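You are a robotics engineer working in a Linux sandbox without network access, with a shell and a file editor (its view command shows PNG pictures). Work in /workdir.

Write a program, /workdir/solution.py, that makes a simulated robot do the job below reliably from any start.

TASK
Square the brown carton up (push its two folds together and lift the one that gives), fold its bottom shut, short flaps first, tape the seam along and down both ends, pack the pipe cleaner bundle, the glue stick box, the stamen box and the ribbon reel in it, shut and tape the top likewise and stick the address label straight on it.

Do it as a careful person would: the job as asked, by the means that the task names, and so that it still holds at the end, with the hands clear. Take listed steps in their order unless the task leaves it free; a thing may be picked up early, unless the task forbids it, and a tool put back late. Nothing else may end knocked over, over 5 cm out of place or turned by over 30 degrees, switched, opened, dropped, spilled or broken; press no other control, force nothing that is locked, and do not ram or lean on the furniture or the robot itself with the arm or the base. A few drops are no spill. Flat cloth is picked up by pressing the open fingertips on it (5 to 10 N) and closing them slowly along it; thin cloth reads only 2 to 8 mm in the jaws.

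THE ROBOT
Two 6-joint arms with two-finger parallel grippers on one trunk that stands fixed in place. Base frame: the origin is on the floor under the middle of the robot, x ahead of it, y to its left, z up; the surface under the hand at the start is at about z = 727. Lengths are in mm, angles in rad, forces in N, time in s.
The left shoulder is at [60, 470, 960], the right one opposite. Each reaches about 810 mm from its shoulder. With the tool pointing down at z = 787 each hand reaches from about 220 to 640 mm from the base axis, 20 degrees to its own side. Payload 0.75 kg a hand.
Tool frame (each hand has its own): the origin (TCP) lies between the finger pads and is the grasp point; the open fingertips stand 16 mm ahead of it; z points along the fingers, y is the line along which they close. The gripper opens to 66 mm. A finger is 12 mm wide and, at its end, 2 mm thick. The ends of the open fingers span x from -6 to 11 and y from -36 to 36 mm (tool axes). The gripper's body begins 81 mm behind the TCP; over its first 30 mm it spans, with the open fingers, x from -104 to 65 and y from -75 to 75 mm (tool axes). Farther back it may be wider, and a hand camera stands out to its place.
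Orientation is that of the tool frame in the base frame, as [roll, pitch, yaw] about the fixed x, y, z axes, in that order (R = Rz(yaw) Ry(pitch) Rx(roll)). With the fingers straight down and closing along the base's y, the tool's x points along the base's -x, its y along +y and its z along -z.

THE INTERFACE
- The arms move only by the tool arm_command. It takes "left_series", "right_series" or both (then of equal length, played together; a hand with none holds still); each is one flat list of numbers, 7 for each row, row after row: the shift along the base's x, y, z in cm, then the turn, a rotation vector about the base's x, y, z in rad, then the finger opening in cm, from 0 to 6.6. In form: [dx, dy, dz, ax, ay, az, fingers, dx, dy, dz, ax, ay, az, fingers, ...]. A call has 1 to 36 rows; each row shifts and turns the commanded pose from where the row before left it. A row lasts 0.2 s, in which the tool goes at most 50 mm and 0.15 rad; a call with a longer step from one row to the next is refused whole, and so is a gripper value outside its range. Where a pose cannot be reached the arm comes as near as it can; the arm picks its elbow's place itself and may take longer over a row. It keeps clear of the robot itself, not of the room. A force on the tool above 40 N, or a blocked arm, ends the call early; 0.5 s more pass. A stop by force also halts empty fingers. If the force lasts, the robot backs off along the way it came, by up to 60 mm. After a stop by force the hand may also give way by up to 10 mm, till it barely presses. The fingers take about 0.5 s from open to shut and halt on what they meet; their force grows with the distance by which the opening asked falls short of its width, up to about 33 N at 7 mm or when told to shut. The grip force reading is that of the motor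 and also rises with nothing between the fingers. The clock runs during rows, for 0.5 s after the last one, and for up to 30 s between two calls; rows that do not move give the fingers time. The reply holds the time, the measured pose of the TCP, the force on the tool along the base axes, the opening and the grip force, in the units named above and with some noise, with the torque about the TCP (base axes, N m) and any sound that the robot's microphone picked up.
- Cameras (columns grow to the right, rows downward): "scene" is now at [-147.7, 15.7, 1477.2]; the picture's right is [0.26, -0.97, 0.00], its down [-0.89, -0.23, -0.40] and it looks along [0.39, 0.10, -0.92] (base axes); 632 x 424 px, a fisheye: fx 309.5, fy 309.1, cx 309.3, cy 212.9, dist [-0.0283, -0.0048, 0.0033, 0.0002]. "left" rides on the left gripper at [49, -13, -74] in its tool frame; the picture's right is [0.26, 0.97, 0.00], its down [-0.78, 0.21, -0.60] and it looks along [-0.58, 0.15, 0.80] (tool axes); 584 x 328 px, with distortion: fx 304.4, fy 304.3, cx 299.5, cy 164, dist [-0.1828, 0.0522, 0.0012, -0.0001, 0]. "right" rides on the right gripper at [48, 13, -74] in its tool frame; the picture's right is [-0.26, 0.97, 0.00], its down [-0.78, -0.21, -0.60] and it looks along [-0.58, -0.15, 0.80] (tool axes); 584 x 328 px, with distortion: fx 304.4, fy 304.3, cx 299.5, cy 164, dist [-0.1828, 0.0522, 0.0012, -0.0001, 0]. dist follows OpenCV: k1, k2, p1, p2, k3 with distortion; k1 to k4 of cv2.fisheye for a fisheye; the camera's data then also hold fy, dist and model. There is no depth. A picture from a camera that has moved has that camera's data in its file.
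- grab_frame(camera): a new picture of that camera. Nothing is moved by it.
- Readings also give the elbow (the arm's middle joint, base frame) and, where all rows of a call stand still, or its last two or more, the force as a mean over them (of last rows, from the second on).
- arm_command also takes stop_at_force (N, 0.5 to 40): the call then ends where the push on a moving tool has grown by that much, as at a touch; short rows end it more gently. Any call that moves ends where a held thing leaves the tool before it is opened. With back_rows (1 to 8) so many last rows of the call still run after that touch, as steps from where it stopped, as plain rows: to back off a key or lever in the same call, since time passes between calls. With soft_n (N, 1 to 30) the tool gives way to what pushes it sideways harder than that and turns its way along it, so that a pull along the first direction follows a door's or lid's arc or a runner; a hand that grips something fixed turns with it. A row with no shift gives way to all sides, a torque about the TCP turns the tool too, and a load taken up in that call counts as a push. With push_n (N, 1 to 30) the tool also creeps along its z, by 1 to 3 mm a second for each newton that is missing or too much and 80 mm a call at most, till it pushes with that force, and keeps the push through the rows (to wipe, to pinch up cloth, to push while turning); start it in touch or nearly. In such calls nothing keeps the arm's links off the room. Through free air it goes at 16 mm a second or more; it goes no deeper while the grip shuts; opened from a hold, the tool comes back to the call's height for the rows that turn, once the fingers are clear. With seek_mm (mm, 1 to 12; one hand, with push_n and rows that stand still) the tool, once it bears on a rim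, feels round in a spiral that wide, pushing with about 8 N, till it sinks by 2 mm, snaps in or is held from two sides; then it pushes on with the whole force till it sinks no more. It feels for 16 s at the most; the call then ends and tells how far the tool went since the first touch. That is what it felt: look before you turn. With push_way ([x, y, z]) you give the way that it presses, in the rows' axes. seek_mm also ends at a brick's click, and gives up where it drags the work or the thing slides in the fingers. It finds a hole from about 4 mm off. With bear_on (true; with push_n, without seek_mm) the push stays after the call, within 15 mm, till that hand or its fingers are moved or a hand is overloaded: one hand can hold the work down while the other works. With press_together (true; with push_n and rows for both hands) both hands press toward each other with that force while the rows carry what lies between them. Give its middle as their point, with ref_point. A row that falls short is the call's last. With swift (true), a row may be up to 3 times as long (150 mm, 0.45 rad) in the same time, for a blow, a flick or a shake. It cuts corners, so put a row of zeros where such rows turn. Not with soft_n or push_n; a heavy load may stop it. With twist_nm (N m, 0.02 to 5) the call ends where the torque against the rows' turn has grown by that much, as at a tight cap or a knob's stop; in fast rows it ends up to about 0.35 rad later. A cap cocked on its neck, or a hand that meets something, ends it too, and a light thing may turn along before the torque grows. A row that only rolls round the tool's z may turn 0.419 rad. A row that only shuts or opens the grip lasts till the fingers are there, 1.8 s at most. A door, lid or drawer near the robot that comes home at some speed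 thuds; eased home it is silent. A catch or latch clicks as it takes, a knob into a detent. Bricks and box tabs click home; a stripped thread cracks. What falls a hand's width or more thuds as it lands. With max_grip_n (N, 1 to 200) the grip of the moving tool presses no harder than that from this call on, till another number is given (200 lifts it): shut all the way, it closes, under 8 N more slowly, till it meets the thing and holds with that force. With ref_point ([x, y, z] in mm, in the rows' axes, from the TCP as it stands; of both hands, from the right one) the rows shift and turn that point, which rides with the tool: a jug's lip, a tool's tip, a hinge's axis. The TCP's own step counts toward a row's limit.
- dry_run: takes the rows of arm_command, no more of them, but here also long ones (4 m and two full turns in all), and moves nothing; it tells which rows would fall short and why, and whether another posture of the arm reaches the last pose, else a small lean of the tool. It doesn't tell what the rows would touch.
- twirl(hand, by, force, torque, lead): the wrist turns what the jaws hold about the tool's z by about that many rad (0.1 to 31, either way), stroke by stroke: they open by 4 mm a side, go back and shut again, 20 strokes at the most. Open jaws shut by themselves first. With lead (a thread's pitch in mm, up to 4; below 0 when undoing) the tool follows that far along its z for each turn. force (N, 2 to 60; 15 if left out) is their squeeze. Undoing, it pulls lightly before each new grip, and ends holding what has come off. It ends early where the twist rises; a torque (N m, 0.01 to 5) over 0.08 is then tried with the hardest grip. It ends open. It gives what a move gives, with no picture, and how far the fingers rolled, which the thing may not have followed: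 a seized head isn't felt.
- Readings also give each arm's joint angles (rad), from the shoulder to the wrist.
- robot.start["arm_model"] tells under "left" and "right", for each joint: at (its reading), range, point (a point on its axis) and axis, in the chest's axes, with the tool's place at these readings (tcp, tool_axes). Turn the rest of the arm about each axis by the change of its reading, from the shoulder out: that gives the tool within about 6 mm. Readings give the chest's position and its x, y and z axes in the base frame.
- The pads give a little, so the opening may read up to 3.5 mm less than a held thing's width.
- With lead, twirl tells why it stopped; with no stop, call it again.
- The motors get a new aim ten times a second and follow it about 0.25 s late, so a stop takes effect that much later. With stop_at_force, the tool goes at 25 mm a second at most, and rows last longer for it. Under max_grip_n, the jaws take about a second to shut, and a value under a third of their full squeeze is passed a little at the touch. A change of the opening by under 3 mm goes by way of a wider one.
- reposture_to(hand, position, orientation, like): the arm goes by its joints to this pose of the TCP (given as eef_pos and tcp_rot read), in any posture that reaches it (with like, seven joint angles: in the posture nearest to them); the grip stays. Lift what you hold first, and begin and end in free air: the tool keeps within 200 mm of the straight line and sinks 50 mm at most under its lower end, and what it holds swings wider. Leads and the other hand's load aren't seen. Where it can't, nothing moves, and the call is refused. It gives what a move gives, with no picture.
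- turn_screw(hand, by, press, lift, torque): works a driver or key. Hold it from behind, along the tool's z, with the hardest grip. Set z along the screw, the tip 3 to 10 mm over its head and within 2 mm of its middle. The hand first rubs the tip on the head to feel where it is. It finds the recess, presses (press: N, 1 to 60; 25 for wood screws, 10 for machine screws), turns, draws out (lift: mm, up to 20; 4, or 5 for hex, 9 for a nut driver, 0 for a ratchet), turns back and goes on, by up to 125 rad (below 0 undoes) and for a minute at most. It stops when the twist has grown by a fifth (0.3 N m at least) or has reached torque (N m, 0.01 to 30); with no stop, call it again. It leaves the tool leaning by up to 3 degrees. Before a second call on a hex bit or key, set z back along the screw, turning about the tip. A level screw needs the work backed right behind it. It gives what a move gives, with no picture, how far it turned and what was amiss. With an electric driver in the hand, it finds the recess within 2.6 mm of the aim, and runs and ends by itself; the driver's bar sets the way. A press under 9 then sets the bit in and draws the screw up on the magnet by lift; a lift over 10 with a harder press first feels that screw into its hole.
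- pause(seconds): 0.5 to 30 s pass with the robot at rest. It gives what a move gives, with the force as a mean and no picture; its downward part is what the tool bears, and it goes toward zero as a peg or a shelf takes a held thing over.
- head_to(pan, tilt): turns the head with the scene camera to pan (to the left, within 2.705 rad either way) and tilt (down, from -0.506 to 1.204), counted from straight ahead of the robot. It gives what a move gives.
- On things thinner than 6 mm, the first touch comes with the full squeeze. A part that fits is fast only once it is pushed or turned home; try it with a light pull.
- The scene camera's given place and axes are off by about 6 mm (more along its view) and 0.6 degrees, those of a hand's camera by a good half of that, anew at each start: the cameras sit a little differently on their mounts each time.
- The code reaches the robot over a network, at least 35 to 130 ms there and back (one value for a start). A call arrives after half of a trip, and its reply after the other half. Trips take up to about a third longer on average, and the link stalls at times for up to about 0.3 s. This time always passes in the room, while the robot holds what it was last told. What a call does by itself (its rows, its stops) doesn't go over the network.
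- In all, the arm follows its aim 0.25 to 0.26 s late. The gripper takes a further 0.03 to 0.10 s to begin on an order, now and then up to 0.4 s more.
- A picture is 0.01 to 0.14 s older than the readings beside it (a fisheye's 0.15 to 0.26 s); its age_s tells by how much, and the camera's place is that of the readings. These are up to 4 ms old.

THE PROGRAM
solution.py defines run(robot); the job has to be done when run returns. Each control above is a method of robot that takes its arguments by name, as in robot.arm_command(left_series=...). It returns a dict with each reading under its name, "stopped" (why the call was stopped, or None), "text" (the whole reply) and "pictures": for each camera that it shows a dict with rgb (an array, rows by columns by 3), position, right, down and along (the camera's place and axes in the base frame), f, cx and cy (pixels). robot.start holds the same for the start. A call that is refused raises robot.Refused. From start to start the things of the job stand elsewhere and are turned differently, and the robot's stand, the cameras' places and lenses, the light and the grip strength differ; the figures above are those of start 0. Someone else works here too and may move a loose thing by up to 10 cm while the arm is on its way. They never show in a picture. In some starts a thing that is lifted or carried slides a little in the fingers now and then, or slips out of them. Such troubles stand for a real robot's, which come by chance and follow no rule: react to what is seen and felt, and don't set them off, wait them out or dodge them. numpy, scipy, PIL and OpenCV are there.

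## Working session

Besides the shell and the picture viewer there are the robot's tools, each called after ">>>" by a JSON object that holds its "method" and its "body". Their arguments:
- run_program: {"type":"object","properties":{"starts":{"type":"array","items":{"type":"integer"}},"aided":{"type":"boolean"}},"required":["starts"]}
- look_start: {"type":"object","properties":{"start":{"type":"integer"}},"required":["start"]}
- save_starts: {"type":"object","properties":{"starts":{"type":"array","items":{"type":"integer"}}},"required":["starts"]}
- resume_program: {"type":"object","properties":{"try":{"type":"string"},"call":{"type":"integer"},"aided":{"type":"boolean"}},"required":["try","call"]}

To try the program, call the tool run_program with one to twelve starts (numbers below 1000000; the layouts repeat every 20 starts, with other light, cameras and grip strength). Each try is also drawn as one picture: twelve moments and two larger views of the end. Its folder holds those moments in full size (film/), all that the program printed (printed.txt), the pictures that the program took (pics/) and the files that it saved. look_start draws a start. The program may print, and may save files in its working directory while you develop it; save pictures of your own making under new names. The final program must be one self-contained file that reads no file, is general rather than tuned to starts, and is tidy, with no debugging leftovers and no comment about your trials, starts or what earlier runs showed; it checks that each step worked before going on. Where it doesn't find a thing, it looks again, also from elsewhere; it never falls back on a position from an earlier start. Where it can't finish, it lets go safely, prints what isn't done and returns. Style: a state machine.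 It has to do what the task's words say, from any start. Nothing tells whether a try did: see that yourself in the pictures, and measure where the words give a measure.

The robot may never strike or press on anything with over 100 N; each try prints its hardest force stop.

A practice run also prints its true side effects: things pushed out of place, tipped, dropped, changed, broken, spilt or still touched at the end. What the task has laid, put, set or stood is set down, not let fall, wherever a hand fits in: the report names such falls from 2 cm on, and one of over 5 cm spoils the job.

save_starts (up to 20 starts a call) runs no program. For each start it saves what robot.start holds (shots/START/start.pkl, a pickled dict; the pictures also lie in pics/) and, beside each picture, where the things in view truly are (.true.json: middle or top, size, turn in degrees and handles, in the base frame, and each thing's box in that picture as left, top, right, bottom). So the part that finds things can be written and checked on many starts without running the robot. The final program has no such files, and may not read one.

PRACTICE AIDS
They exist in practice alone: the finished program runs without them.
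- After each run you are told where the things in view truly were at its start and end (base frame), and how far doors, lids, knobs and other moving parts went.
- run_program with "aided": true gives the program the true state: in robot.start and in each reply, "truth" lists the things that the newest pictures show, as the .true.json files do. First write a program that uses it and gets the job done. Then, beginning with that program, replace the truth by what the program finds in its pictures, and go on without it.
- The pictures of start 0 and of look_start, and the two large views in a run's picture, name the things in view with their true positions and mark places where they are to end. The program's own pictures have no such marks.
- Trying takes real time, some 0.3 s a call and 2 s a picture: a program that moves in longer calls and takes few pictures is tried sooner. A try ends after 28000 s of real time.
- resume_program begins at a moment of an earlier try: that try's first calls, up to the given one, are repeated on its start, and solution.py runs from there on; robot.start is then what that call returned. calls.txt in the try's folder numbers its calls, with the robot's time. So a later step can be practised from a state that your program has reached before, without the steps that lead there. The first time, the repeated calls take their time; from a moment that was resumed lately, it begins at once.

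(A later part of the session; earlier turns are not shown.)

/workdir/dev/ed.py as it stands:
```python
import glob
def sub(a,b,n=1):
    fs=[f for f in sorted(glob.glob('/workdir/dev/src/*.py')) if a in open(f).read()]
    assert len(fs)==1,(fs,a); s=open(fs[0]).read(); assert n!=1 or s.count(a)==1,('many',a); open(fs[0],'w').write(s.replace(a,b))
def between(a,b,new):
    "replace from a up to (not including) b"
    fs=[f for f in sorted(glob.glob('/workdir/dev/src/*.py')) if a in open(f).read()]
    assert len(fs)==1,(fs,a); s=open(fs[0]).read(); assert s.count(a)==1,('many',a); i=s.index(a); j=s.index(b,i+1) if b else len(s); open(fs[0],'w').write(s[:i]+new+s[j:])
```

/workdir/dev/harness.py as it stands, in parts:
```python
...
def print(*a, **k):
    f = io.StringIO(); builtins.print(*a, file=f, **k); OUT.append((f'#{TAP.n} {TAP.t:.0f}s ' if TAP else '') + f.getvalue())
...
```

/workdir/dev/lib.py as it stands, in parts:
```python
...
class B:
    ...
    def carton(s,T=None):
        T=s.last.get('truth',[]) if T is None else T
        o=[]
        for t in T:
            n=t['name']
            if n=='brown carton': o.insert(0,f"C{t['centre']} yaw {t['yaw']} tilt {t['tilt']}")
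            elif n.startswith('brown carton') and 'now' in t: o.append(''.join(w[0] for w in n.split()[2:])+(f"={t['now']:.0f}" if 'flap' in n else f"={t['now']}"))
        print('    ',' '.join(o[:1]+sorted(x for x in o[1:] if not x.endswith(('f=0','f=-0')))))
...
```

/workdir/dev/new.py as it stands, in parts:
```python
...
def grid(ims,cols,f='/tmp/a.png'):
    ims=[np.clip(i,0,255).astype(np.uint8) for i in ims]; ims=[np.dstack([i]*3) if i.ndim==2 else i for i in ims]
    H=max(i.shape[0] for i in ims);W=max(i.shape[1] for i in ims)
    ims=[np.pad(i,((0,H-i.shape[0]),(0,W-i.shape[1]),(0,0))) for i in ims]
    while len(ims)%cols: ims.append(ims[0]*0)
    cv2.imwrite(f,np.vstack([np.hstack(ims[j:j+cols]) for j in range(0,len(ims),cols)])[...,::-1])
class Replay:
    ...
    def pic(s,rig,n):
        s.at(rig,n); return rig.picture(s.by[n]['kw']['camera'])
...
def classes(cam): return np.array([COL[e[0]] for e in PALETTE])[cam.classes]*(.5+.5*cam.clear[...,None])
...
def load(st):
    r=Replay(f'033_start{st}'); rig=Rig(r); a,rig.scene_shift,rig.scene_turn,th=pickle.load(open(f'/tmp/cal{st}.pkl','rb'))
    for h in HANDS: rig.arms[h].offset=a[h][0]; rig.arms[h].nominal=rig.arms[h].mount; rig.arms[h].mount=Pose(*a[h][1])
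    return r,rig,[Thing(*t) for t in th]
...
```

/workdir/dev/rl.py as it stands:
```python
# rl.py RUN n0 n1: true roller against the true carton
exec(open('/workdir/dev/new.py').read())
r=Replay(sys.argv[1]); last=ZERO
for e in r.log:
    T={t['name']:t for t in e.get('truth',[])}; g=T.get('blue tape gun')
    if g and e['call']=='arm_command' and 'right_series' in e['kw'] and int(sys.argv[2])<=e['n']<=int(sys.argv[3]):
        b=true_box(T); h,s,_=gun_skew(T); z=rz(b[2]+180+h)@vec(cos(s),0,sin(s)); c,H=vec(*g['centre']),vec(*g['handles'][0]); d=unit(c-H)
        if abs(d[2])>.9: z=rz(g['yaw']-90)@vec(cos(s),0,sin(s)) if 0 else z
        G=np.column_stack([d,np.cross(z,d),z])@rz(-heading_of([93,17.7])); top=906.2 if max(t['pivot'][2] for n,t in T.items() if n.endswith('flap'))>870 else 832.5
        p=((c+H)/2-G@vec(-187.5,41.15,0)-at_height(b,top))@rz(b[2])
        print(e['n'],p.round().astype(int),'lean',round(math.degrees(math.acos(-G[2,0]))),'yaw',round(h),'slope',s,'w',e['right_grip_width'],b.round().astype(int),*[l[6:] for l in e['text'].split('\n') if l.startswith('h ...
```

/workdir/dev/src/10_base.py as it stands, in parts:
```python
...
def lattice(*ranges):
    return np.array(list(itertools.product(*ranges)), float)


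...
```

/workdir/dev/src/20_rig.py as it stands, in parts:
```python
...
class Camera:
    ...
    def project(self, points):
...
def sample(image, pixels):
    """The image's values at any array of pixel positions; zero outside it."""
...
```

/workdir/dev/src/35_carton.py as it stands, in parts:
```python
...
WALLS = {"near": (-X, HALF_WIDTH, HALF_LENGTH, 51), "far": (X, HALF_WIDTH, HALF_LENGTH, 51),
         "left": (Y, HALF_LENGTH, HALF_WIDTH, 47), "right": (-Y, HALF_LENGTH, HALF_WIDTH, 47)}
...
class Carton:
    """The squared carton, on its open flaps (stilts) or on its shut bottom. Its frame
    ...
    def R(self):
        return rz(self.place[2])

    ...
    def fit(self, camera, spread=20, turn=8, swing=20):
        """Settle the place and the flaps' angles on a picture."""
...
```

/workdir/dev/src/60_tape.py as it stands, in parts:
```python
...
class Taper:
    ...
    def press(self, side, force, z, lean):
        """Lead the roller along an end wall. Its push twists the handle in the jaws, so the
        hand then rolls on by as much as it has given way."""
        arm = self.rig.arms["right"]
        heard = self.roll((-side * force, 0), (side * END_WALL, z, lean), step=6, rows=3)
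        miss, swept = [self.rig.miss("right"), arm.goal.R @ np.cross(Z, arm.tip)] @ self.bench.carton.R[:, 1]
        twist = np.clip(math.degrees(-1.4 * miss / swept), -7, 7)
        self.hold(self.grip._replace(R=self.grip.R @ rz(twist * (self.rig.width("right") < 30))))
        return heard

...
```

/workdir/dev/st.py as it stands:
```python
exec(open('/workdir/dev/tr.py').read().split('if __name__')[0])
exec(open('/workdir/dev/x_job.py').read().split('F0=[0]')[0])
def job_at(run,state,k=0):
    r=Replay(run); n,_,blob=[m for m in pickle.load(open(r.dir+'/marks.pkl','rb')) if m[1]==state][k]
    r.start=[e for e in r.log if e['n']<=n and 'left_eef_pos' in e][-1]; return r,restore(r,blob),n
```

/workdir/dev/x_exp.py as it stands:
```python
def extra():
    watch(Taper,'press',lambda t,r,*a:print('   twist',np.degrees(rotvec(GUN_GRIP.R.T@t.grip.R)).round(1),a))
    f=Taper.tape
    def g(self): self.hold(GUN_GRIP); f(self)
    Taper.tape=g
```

>>> {"method": "resume_program", "body": {"try": "043_start3", "call": 133, "aided": true}}

```text
start 3: the program ran to its end; ended at 413 s after 51 calls; force stops 0; side effects: none; picture: runs/050_start3/film.png
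truly, at the start (base frame, mm): brown carton middle [453.0, -197.0, 729.0], turned -94.0 degrees; pipe cleaner bundle middle [411.0, 34.0, 737.0], turned -2.0 degrees; brown carton inside top [408.0, -194.0, 805.0], turned -94.0 degrees; glue stick box middle [355.0, 89.0, 734.0], turned 0.0 degrees; stamen box middle [351.0, 151.0, 739.0], turned -8.0 degrees; ribbon reel middle [456.0, 103.0, 737.0], turned 170.0 degrees; address label middle [557.0, 93.0, 800.0], turned -92.0 degrees; brown carton left bottom flap middle [370.0, -161.0, 735.0], turned to 0.0 degrees (shut 90.0, open 0.0); brown carton front bottom flap middle [364.0, -191.0, 729.0], turned to 0.0 degrees (shut 90.0, open 0.0); brown carton left wall middle [454.0, -167.0, 735.0], turned to 2.0 degrees (shut 90.0, open 0.0); brown carton back bottom flap middle [355.0, -341.0, 738.0], turned to 0.0 degrees (shut 90.0, open 0.0); brown carton back wall middle [443.0, -346.0, 738.0], turned to 178.0 degrees (shut 90.0, open 0.0); brown carton left top flap middle [539.0, -172.0, 735.0], turned to 0.0 degrees (shut 90.0, open 0.0); brown carton front top flap middle [541.0, -202.0, 729.0], turned to 0.0 degrees (shut 90.0, open 0.0); brown carton back top flap middle [532.0, -352.0, 738.0], turned to 0.0 degrees (shut 90.0, open 0.0); label feeder middle [595.0, 92.0, 762.0], turned -92.0 degrees
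truly, at the end (base frame, mm): brown carton middle [302.0, -248.0, 853.0], turned -46.0 degrees; pipe cleaner bundle middle [411.0, 34.0, 737.0], turned -2.0 degrees; brown carton inside top [357.0, -195.0, 898.0], turned -46.0 degrees; glue stick box middle [355.0, 89.0, 734.0], turned 0.0 degrees; stamen box middle [351.0, 151.0, 739.0], turned -8.0 degrees; address label middle [557.0, 93.0, 800.0], turned -92.0 degrees; brown carton left bottom flap middle [309.0, -146.0, 902.0], turned to 87.3 degrees (shut 90.0, open 0.0); brown carton left wall middle [282.0, -118.0, 853.0], turned to 89.7 degrees (shut 90.0, open 0.0); brown carton back bottom flap middle [390.0, -163.0, 927.0], turned to 52.8 degrees (shut 90.0, open 0.0); brown carton front bottom flap middle [323.0, -227.0, 927.0], turned to 52.6 degrees (shut 90.0, open 0.0); blue tape gun middle [449.0, -546.0, 754.0], turned 12.0 degrees; brown carton back wall middle [412.0, -141.0, 853.0], turned to 90.3 degrees (shut 90.0, open 0.0); brown carton right bottom flap middle [405.0, -244.0, 902.0], turned to 87.4 degrees (shut 90.0, open 0.0); brown carton left top flap middle [282.0, -118.0, 769.0], turned to 0.0 degrees (shut 90.0, open 0.0); brown carton right wall middle [432.0, -271.0, 853.0], turned to 89.7 degrees (shut 90.0, open 0.0); brown carton back top flap middle [412.0, -141.0, 765.0], turned to 0.4 degrees (shut 90.0, open 0.0)
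truly, parts that move: brown carton left bottom flap turns from 90 (shut) to 0 (open) degrees: 0 at the start, 0 to 90 on the way, 87.3 at the end; brown carton front bottom flap turns from 90 (shut) to 0 (open) degrees: 0 at the start, 0 to 90.3 on the way, 52.6 at the end; brown carton left wall turns from 90 (shut) to 0 (open) degrees: 2 at the start, 2 to 90 on the way, 89.7 at the end; brown carton back bottom flap turns from 90 (shut) to 0 (open) degrees: 0 at the start, 0 to 90.3 on the way, 52.8 at the end; brown carton back wall turns from 90 (shut) to 0 (open) degrees: 178 at the start, 90 to 178 on the way, 90.3 at the end; brown carton left top flap turns from 90 (shut) to 0 (open) degrees: 0 at the start, 0 to 0 on the way, 0 at the end; brown carton front top flap turns from 90 (shut) to 0 (open) degrees: 0 at the start, 0 to 2.3 on the way, 2.3 at the end; brown carton back top flap turns from 90 (shut) to 0 (open) degrees: 0 at the start, -1.3 to 0.4 on the way, 0.4 at the end
```

```bash
cd /workdir/dev; ./pr 050 170 | grep -E "twist|grip|rror|==|:" | grep -v TEXT | tr -s ' ' | sed 's/np.float64//'; python3 rl.py 050_start3 146 182
```

```text
#144 348s grip [ 1.2 0. -0.8] -7.5
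#147 353s twist [0.1 7.5 0.8] (-1, 1.56, -55, 15)
#148 354s twist [0.1 7.5 1.4] (-1, 2.73, -55, 15)
#149 355s twist [-0. 7.5 -0.7] (-1, 3.9, -55, 15)
#150 356s twist [-0.3 7.5 -5. ] (-1, 3.9, -55, 15)
#151 358s twist [ -0.8 7.5 -12. ] (-1, 3.9, (-37.66666666666667), 15)
#152 359s twist [ -1.2 7.4 -19. ] (-1, 3.9, (-20.333333333333336), 15)
#153 360s twist [ -1.7 7.4 -26. ] (-1, 3.9, (-3.0), 15)
#156 365s twist [0. 7.5 0.1] (-1, 1.7600000000000002, -55, 15)
#157 366s twist [-0. 7.5 -0.2] (-1, 3.08, -55, 15)
#158 368s twist [-0.2 7.5 -2.6] (-1, 4.4, -55, 15)
#159 369s twist [-0.5 7.5 -7.6] (-1, 4.4, -55, 15)
#160 370s twist [ -1. 7.5 -14.6] (-1, 4.4, (-37.66666666666667), 15)
#161 371s twist [ -1.4 7.4 -21.6] (-1, 4.4, (-20.333333333333336), 15)
#162 373s twist [ -1.9 7.3 -28.6] (-1, 4.4, (-3.0), 15)
#165 378s twist [-0. 7.5 -0.1] (-1, 1.7600000000000002, -55, 15)
#166 379s twist [-0. 7.5 -0.3] (-1, 3.08, -55, 15)
#167 380s twist [-0.2 7.5 -3.1] (-1, 4.4, -55, 15)
#168 381s twist [-0.6 7.5 -8.9] (-1, 4.4, -55, 15)
#169 383s twist [ -1. 7.5 -15.9] (-1, 4.4, (-37.66666666666667), 15)
#170 384s twist [ -1.5 7.4 -22.9] (-1, 4.4, (-20.333333333333336), 15)
#171 386s twist [ -2. 7.3 -29.9] (-1, 4.4, (-3.0), 15)
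#172 388s == tape -> None bbf=90 fbf=90 ftf=2 lbf=90 lw=90 rbf=90
#172 388s tape: the tape does not stick to the carton's end
146 [   8 -129  -53] lean 15 yaw 0 slope -2 w 22.0 [ 362 -199   45]
147 [   6 -119  -53] lean 14 yaw -1 slope -2 w 22.0 [ 362 -199   45]
148 [   5 -122  -52] lean 15 yaw 0 slope -2 w 22.0 [ 361 -199   45]
149 [   5 -120  -53] lean 15 yaw -1 slope -2 w 22.3 [ 361 -199   45]
150 [   5 -123  -52] lean 17 yaw 0 slope -2 w 22.0 [ 361 -199   45]
151 [   2 -121  -39] lean 18 yaw 5 slope 0 w 22.0 [ 361 -199   45]
152 [   3 -122  -22] lean 19 yaw 8 slope 1 w 22.0 [ 361 -199   45]
153 [   3 -137   -1] lean 24 yaw 15 slope 3 w 22.0 [ 361 -199   45]
154 [   3 -127   -1] lean 15 yaw 0 slope -2 w 22.0 [ 361 -199   45]
155 [  17 -129  -51] lean 15 yaw 1 slope -2 w 22.0 [ 361 -199   45]
156 [  18 -121  -55] lean 15 yaw 0 slope -2 w 22.0 [ 361 -199   45]
157 [  17 -121  -54] lean 15 yaw 0 slope -2 w 22.0 [ 361 -199   45]
158 [  17 -121  -54] lean 16 yaw 0 slope -2 w 22.0 [ 361 -199   45]
159 [  15 -125  -54] lean 17 yaw 3 slope -1 w 22.0 [ 360 -199   45]
160 [  14 -124  -40] lean 19 yaw 6 slope 0 w 22.0 [ 360 -199   45]
161 [  13 -125  -21] lean 21 yaw 12 slope 2 w 22.0 [ 361 -199   45]
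162 [  13 -137   -1] lean 24 yaw 17 slope 4 w 22.0 [ 361 -199   45]
163 [  15 -128   -2] lean 15 yaw 0 slope -2 w 22.0 [ 361 -199   45]
164 [  -3 -129  -55] lean 15 yaw 0 slope -2 w 22.0 [ 361 -199   45]
165 [  -5 -122  -55] lean 15 yaw 2 slope -1 w 22.0 [ 361 -199   45]
166 [  -2 -121  -55] lean 15 yaw 0 slope -2 w 22.0 [ 360 -199   45]
167 [  -3 -120  -55] lean 15 yaw -1 slope -2 w 22.0 [ 360 -199   45]
168 [  -4 -123  -55] lean 17 yaw 2 slope -1 w 22.0 [ 360 -199   45]
169 [  -5 -125  -40] lean 19 yaw 6 slope 0 w 22.0 [ 360 -199   45]
170 [  -6 -130  -21] lean 21 yaw 12 slope 2 w 22.0 [ 360 -199   45]
171 [  -4 -145    2] lean 26 yaw 16 slope 4 w 22.0 [ 360 -199   45]
172 [  -9 -128   -3] lean 14 yaw 1 slope -1 w 22.0 [ 361 -199   45]
173 [  -3 -126   -3] lean 14 yaw 0 slope -2 w 22.0 [ 362 -203   44]
176 [  -5 -136   90] lean 14 yaw 2 slope -2 w 22.0 [ 357 -195   44]
177 [ -62 -386   92] lean 42 yaw 20 slope 45 w 22.0 [ 357 -195   44]
178 [ -66 -381 -106] lean 41 yaw 20 slope 44 w 22.0 [ 357 -195   44]
179 [ -85 -437 -118] lean 90 yaw -20 slope 90 w 22.0 [ 357 -195   44]
180 [ -87 -438 -146] lean 90 yaw -20 slope 90 w 22.0 [ 357 -195   44]
181 [ -87 -434 -154] lean 89 yaw -20 slope 90 w 22.0 [ 357 -195   44]
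182 [ -87 -434 -152] lean 90 yaw -20 slope 90 w 49.9 [ 357 -195   44]
```

```bash
cd /workdir/dev; python3 - <<'E'
exec(open('ed.py').read())
sub("math.degrees(-1.4 * miss / swept)","math.degrees(1.4 * miss / swept)")
E
./bld from=043_start3:tape x_exp.py roll=1 fails=1 stop=turn_over
```

```text
resume 043_start3 133
```

>>> {"method": "resume_program", "body": {"try": "043_start3", "call": 133, "aided": true}}

```text
start 3: the program ran to its end; ended at 449 s after 66 calls; force stops 0; side effects: none; picture: runs/051_start3/film.png
truly, at the start (base frame, mm): brown carton middle [453.0, -197.0, 729.0], turned -94.0 degrees; pipe cleaner bundle middle [411.0, 34.0, 737.0], turned -2.0 degrees; brown carton inside top [408.0, -194.0, 805.0], turned -94.0 degrees; glue stick box middle [355.0, 89.0, 734.0], turned 0.0 degrees; stamen box middle [351.0, 151.0, 739.0], turned -8.0 degrees; ribbon reel middle [456.0, 103.0, 737.0], turned 170.0 degrees; address label middle [557.0, 93.0, 800.0], turned -92.0 degrees; brown carton left bottom flap middle [370.0, -161.0, 735.0], turned to 0.0 degrees (shut 90.0, open 0.0); brown carton front bottom flap middle [364.0, -191.0, 729.0], turned to 0.0 degrees (shut 90.0, open 0.0); brown carton left wall middle [454.0, -167.0, 735.0], turned to 2.0 degrees (shut 90.0, open 0.0); brown carton back bottom flap middle [355.0, -341.0, 738.0], turned to 0.0 degrees (shut 90.0, open 0.0); brown carton back wall middle [443.0, -346.0, 738.0], turned to 178.0 degrees (shut 90.0, open 0.0); brown carton left top flap middle [539.0, -172.0, 735.0], turned to 0.0 degrees (shut 90.0, open 0.0); brown carton front top flap middle [541.0, -202.0, 729.0], turned to 0.0 degrees (shut 90.0, open 0.0); brown carton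 back top flap middle [532.0, -352.0, 738.0], turned to 0.0 degrees (shut 90.0, open 0.0); label feeder middle [595.0, 92.0, 762.0], turned -92.0 degrees
truly, at the end (base frame, mm): brown carton middle [322.0, -256.0, 853.0], turned -41.0 degrees; pipe cleaner bundle middle [411.0, 34.0, 737.0], turned -2.0 degrees; brown carton inside top [372.0, -198.0, 898.0], turned -41.0 degrees; glue stick box middle [355.0, 89.0, 734.0], turned 0.0 degrees; stamen box middle [351.0, 151.0, 739.0], turned -8.0 degrees; ribbon reel middle [456.0, 103.0, 737.0], turned 170.0 degrees; address label middle [557.0, 93.0, 800.0], turned -92.0 degrees; brown carton left bottom flap middle [321.0, -153.0, 900.0], turned to 90.0 degrees (shut 90.0, open 0.0); brown carton right bottom flap middle [424.0, -243.0, 900.0], turned to 90.0 degrees (shut 90.0, open 0.0); brown carton front bottom flap middle [347.0, -227.0, 904.0], turned to 90.1 degrees (shut 90.0, open 0.0); brown carton left wall middle [292.0, -128.0, 853.0], turned to 90.0 degrees (shut 90.0, open 0.0); brown carton back bottom flap middle [398.0, -169.0, 904.0], turned to 90.3 degrees (shut 90.0, open 0.0); brown carton right wall middle [453.0, -268.0, 853.0], turned to 90.0 degrees (shut 90.0, open 0.0); brown carton back wall middle [423.0, -140.0, 853.0], turned to 90.0 degrees (shut 90.0, open 0.0); blue tape gun middle [449.0, -546.0, 754.0], turned 11.0 degrees; brown carton left top flap middle [292.0, -128.0, 769.0], turned to 0.0 degrees (shut 90.0, open 0.0)
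truly, parts that move: brown carton left bottom flap turns from 90 (shut) to 0 (open) degrees: 0 at the start, 0 to 90 on the way, 90 at the end; brown carton front bottom flap turns from 90 (shut) to 0 (open) degrees: 0 at the start, 0 to 90.3 on the way, 90.1 at the end; brown carton left wall turns from 90 (shut) to 0 (open) degrees: 2 at the start, 2 to 90 on the way, 90 at the end; brown carton back bottom flap turns from 90 (shut) to 0 (open) degrees: 0 at the start, 0 to 90.3 on the way, 90.3 at the end; brown carton back wall turns from 90 (shut) to 0 (open) degrees: 178 at the start, 90 to 178 on the way, 90 at the end; brown carton left top flap turns from 90 (shut) to 0 (open) degrees: 0 at the start, 0 to 0 on the way, 0 at the end; brown carton front top flap turns from 90 (shut) to 0 (open) degrees: 0 at the start, 0 to 2.3 on the way, 0 at the end; brown carton back top flap turns from 90 (shut) to 0 (open) degrees: 0 at the start, -1.5 to 0.3 on the way, -0.1 at the end
```

```bash
cd /workdir/dev; ./pr 051 170 | grep -E "twist|grip|rror|==|:" | grep -v TEXT | tr -s ' ' | sed 's/np.float64//'; python3 rl.py 051_start3 146 178
```

```text
#144 348s grip [ 0.2 0. -0.8] -7.5
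#147 352s twist [-0.1 7.5 -1.1] (-1, 1.56, -55, 15)
#148 354s twist [-0.1 7.5 -1.1] (-1, 2.73, -55, 15)
#149 355s twist [0. 7.5 0.7] (-1, 3.9, -55, 15)
#150 356s twist [0.2 7.5 2.8] (-1, 3.9, -55, 15)
#151 357s twist [0.3 7.5 4.5] (-1, 3.9, (-37.66666666666667), 15)
#152 358s twist [0.3 7.5 5.3] (-1, 3.9, (-20.333333333333336), 15)
#153 360s twist [0.4 7.5 6.4] (-1, 3.9, (-3.0), 15)
#168 391s twist [-0.2 7.5 -3.2] (1, 1.56, -10, 55)
#169 392s twist [-0.6 7.5 -9.2] (1, 2.73, -10, 55)
#170 393s twist [ -0.9 7.5 -13. ] (1, 3.9, -10, 55)
#171 394s twist [ -1. 7.5 -15.1] (1, 3.9, -10, 55)
#172 396s twist [ -1.1 7.4 -16.3] (1, 3.9, (-25.0), 55)
#173 397s twist [ -1.1 7.4 -16.5] (1, 3.9, (-40.0), 55)
#174 398s twist [ -1.2 7.4 -18.7] (1, 3.9, (-55.0), 55)
#177 403s twist [-0.5 7.5 -7. ] (1, 1.7600000000000002, -10, 55)
#178 404s twist [ -0.9 7.5 -14. ] (1, 3.08, -10, 55)
#179 405s twist [ -1.3 7.4 -19.1] (1, 4.4, -10, 55)
#180 407s twist [ -1.4 7.4 -20.7] (1, 4.4, -10, 55)
#181 408s twist [ -1.3 7.4 -19.5] (1, 4.4, (-25.0), 55)
#182 409s twist [ -1.3 7.4 -20.5] (1, 4.4, (-40.0), 55)
#183 410s twist [ -1.5 7.4 -22.9] (1, 4.4, (-55.0), 55)
#184 413s twist [ -1.2 7.4 -18.1] (1, 3.5, -55, 35)
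#195 439s == tape -> check_tape bbf=90 fbf=90 lbf=90 lw=90 rbf=90 rw=90
#199 449s == check_tape -> turn_over bbf=90 fbf=90 lbf=90 lw=90 rbf=90 rw=90
146 [   5 -125  -52] lean 14 yaw 4 slope -1 w 22.0 [ 363 -199   44]
147 [   4 -121  -51] lean 15 yaw 3 slope -1 w 22.0 [ 362 -199   44]
148 [   4 -123  -51] lean 15 yaw 4 slope -1 w 22.0 [ 362 -199   44]
149 [   3 -121  -51] lean 16 yaw 3 slope -1 w 22.0 [ 362 -199   44]
150 [   6 -122  -52] lean 16 yaw 0 slope -2 w 22.3 [ 362 -199   44]
151 [   2 -119  -40] lean 16 yaw 1 slope -1 w 22.3 [ 361 -199   44]
152 [   5 -118  -20] lean 15 yaw 0 slope -1 w 22.3 [ 361 -199   44]
153 [   9 -122   -6] lean 16 yaw -2 slope -2 w 22.6 [ 361 -199   44]  rip
154 [   7 -121   -1] lean 15 yaw 1 slope -1 w 22.0 [ 361 -199   44]
155 [  5 -99  17] lean 9 yaw 1 slope -1 w 22.0 [ 361 -199   44]
156 [  2 -97  13] lean 10 yaw 2 slope -1 w 22.0 [ 362 -199   44]  rip
157 [-4  2 12] lean 9 yaw 2 slope 0 w 22.0 [ 362 -199   44]  rip, rip
163 [-2 53 12] lean 24 yaw 2 slope 1 w 22.0 [ 362 -197   44]  rip
164 [-2 93 12] lean 39 yaw 1 slope 1 w 22.0 [ 362 -197   44]  rip, rip, rip
165 [ -4 101  12] lean 43 yaw 0 slope 0 w 22.0 [ 362 -197   44]
166 [ -2 124  12] lean 51 yaw 1 slope 0 w 22.0 [ 362 -197   44]
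167 [ -2 126  -9] lean 54 yaw 0 slope 0 w 22.0 [ 362 -197   44]
168 [ -2 121 -16] lean 52 yaw 0 slope 0 w 22.3 [ 362 -197   44]
169 [ -4 121 -18] lean 50 yaw 1 slope 2 w 23.2 [ 362 -197   44]
170 [ -9 121 -18] lean 50 yaw -2 slope 1 w 24.6 [ 362 -197   44]  rip
171 [-13 121 -16] lean 51 yaw -6 slope 0 w 25.8 [ 362 -198   44]
172 [-16 122 -25] lean 52 yaw -6 slope 1 w 25.8 [ 364 -198   45]
173 [-18 120 -37] lean 54 yaw -5 slope 2 w 25.8 [ 364 -198   45]
174 [-17 122 -51] lean 54 yaw -7 slope 2 w 26.1 [ 367 -199   47]
175 [  0 157 -77] lean 43 yaw -13 slope -6 w 25.8 [ 367 -199   47]
176 [  8 156 -35] lean 44 yaw -13 slope -6 w 25.8 [ 367 -199   47]
177 [  6 140 -35] lean 44 yaw -14 slope -5 w 25.8 [ 367 -199   47]
178 [  0 123 -23] lean 49 yaw -11 slope -2 w 25.5 [ 367 -199   47]
```

```bash
cd /workdir/dev; python3 rl.py 051_start3 179 188;  ./pr 051 170 | grep -E "roller" | sed -n '19,40p' | tr -s ' ' | cut -d' ' -f1,3-30 | sed 's/box.*//'; python3 - <<'E'
exec(open('st.py').read())
ims=[]
for run in ('051_start3','043_start9','043_start16'):
    r=Replay(run); ms=[m for m in pickle.load(open(r.dir+'/marks.pkl','rb')) if m[1]=='check_tape']
    for k in range(len(ms)):
        r,job,n=job_at(run,'check_tape',k); f=[f for f,c in r.frames if f>n]
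        if not f: continue
        cam=r.pic(job.rig,f[0]); u=cam.project(job.bench.carton.middle).astype(int)-(70,75)
        for im in (cam.rgb,classes(cam)): ims.append(cv2.resize(np.float32(im[u[1]:u[1]+130,u[0]:u[0]+140]),None,fx=2.3,fy=2.3,interpolation=cv2.INTER_CUBIC))
grid(ims,4)
E
```

```text
179 [ -4 124 -18] lean 51 yaw -9 slope 0 w 26.1 [ 367 -199   47]  rip
180 [-11 124 -14] lean 52 yaw -11 slope 1 w 27.3 [ 367 -199   47]
181 [ -9 123 -23] lean 54 yaw -10 slope 1 w 27.5 [ 367 -199   47]  rip
182 [-11 123 -37] lean 54 yaw -10 slope 1 w 27.5 [ 367 -199   47]
183 [-10 123 -49] lean 55 yaw -11 slope 2 w 27.5 [ 372 -199   49]  rip
184 [-11 128 -51] lean 37 yaw -8 slope 5 w 27.5 [ 372 -199   49]  snap
185 [ 19 163 -66] lean 26 yaw -11 slope -3 w 24.4 [ 372 -199   49]
186 [ 23 197  58] lean 1 yaw -14 slope 0 w 24.1 [ 372 -199   49]
188 [  -8 -171   79] lean 4 yaw -6 slope 1 w 22.9 [ 372 -198   49]
#166 roller [ 1.8 125.4 13.1] true [ 2.9 125.1 12. ] miss [-3.3 -1.9 0.6] F [-3. -5. -6.] 
#167 roller [ 2.5 126.8 -8.2] true [ 2.8 126.9 -9.1] miss [-3.4 -1.5 1.8] F [ 0. -0. -3.] 
#168 roller [ 1. 117.6 -10.6] true [ 2.5 122. -15.8] miss [-5.2 -3.7 -0.6] F [ 5. 9. -4.] 
#169 roller [ 1.9 114.3 -10.5] true [ 4.8 122.2 -18.5] miss [-5.7 -6.9 -0.5] F [ 1. 4. -4.] 
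#170 roller [ 3.3 116.9 -11.4] true [ -1.9 122.4 -18.4] miss [-5. -4.4 -1.4] F [-0. 5. -6.] 
#171 roller [ 4.7 118.8 -11. ] true [ -9.2 122.2 -15.6] miss [-3.4 -2.4 -1. ] F [-0. 4. -6.] 
#172 roller [ 2.1 119.8 -24.5] true [-10.9 121.4 -25. ] miss [-4.8 -1.4 0.5] F [-0. 7. -2.] 
#173 roller [ 1.5 121.1 -38.7] true [-12.3 119.1 -36.8] miss [-6.1 -0.2 1.3] F [ 0. 8. -2.] 
#174 roller [ 1. 118.7 -52.5] true [-12.4 117.8 -51.1] miss [-7.7 -2.5 2.5] F [-0. 8. -2.] 
#175 roller [ 5.5 123.8 -50.6] true [-12. 155.2 -76.8] miss [-4.6 -4.4 4.4] F [-3. -4. -4.] 
#176 roller [ 13.6 125.5 -10.1] true [ -4.5 154.5 -35.4] miss [-4.7 -2.8 -0.1] F [ 0. 2. -6.] 
#177 roller [ 13.1 108.4 -9.4] true [ -4.9 138.2 -34.8] miss [ -4.8 -12.9 0.6] F [ 4. 5. -5.] 
#178 roller [ 12.2 105.9 -9.8] true [ -4. 120.4 -23.3] miss [ -5.6 -15.3 0.2] F [ 4. 6. -5.] 
#179 roller [ 11.8 115.3 -13.3] true [ -2.3 120.3 -18. ] miss [-6.6 -5.9 -3.3] F [ 1. 6. -6.] 
#180 roller [ 12.8 119.5 -14.4] true [ -8.5 120.1 -14. ] miss [-6.4 -1.7 -4.4] F [-1. 7. -6.] 
#181 roller [ 13.6 122.6 -25.9] true [ -6.7 118.9 -22.9] miss [-5.7 1.3 -0.9] F [ 1. 9. -1.] 
#182 roller [ 12.4 120.1 -38.7] true [ -9. 119.1 -36.9] miss [-6.5 -1.2 1.3] F [ 0. 9. -2.] 
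#183 roller [ 12.4 118.5 -52.6] true [ -7.6 115.4 -49.1] miss [-6.9 -2.7 2.4] F [-0. 8. -1.] 
#184 roller [ 13.2 128.4 -55.2] true [ -7.2 119.6 -50.8] miss [-6.5 7.2 -0.2] F [ 2. 12. -3.] 
#185 roller [ 16.1 129.6 -54.1] true [ 9.1 157.7 -66.6] miss [-3.4 -3.6 0.9] F [-4. -4. -4.] 
#186 roller [ 16.7 164.5 58.2] true [ 7.5 192.1 58.3] miss [-0.7 -0.5 -1.8] F [ 1. 0. -7.] 
#188 roller [ 15.7 -193.6 80.6] true [ 7.8 -177.2 78.9] miss [ 0.9 -3.6 0.6] F [-4. 4. -8.] 
```

View /tmp/a.png

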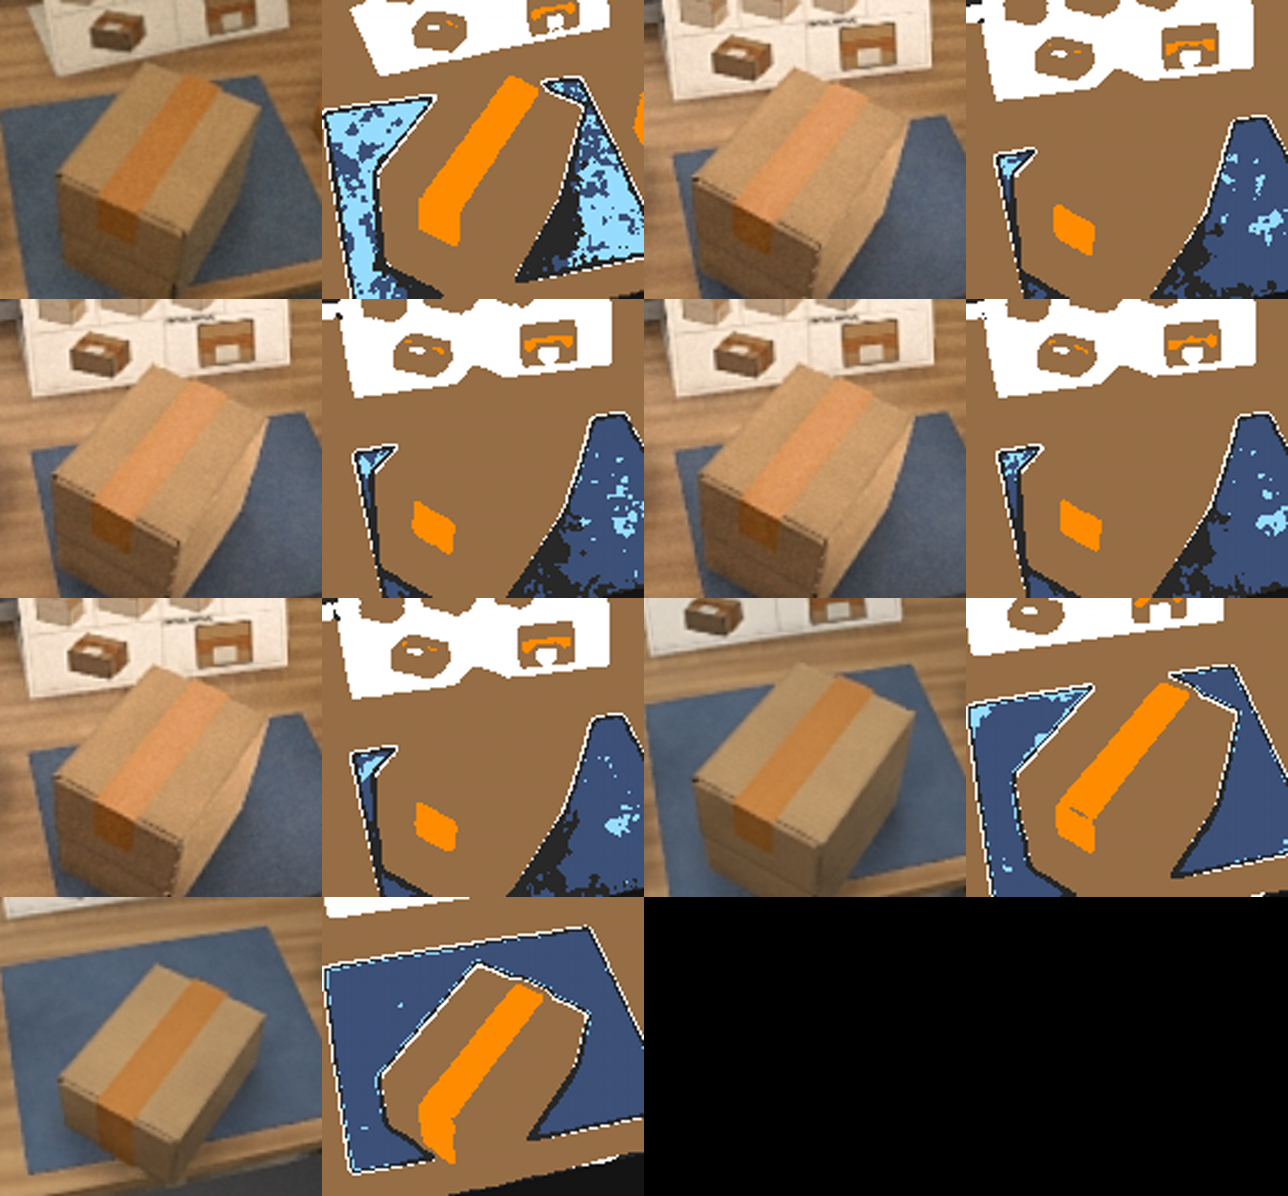

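```bash
cd /workdir/dev; python3 - <<'E'
exec(open('st.py').read())
np.set_printoptions(precision=2)
for run,k in (('051_start3',0),('043_start9',0),('043_start16',0),('043_start16',1),('043_start12',0),('043_start3',0)):
        r,job,n=job_at(run,'check_tape',k); f=[f for f,c in r.frames if f>n]
        cam=r.pic(job.rig,f[0]); c=job.bench.carton
        shut = Carton(c.place, c.stilts, dict.fromkeys(WALLS, 90)).fit(cam, 28, 10, 0)
        for line in (lattice((0,),range(-95,96,19),(2,)),lattice((0,),(109,),range(-8,-70,-8))):
            t=np.array([sample(cam.tint,cam.project(shut.top+(line+X*x)@shut.R.T)) for x in(-45,-8,8,45)])
            d=(t[1]+t[2]-t[0]-t[3])/2; print(run,(100*d[:,0]).astype(int),(100*d[:,1]).astype(int))
E
```

```text
051_start3 [20 17 17 17 16 16 17 16 17 16 17] [-36 -32 -27 -28 -26 -26 -24 -25 -24 -24 -25]
051_start3 [21 19 20 21 20 19 15  6] [-51 -55 -52 -53 -51 -46 -36 -13]
043_start9 [ 9  9  9  9  9  9  9 10 10 10 10] [-8 -5 -5 -6 -4 -5 -5 -7 -7 -9 -8]
043_start9 [20 19 19 21 20 19 18  9] [-42 -53 -52 -53 -51 -53 -48 -21]
043_start16 [18 17 18 16 17 16 17 17 17 18 17] [-29 -26 -25 -25 -24 -25 -25 -24 -25 -27 -28]
043_start16 [20 20 19 20 20 19 15  6] [-45 -43 -43 -42 -43 -44 -29 -11]
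043_start16 [19 17 17 17 18 17 17 17 17 17 18] [-33 -30 -28 -28 -27 -26 -26 -26 -26 -28 -30]
043_start16 [19 18 18 19 19 19 18 18] [-40 -35 -34 -33 -33 -33 -31 -31]
043_start12 [20 19 18 19 18 17 17 17 17 17 17] [-35 -33 -32 -30 -30 -28 -26 -26 -26 -27 -28]
043_start12 [19 18 19 19 19 19 16  8] [-42 -42 -40 -40 -43 -42 -33 -14]
043_start3 [-1  1  1  2  9  3 -6  0  3  3  1] [ 8  0  0  0 -2  6 13  1  0 -2  3]
043_start3 [ 0  0  1  1 -1  0  0 -1] [-1 -2 -2 -2  0  0 -1 -2]
```

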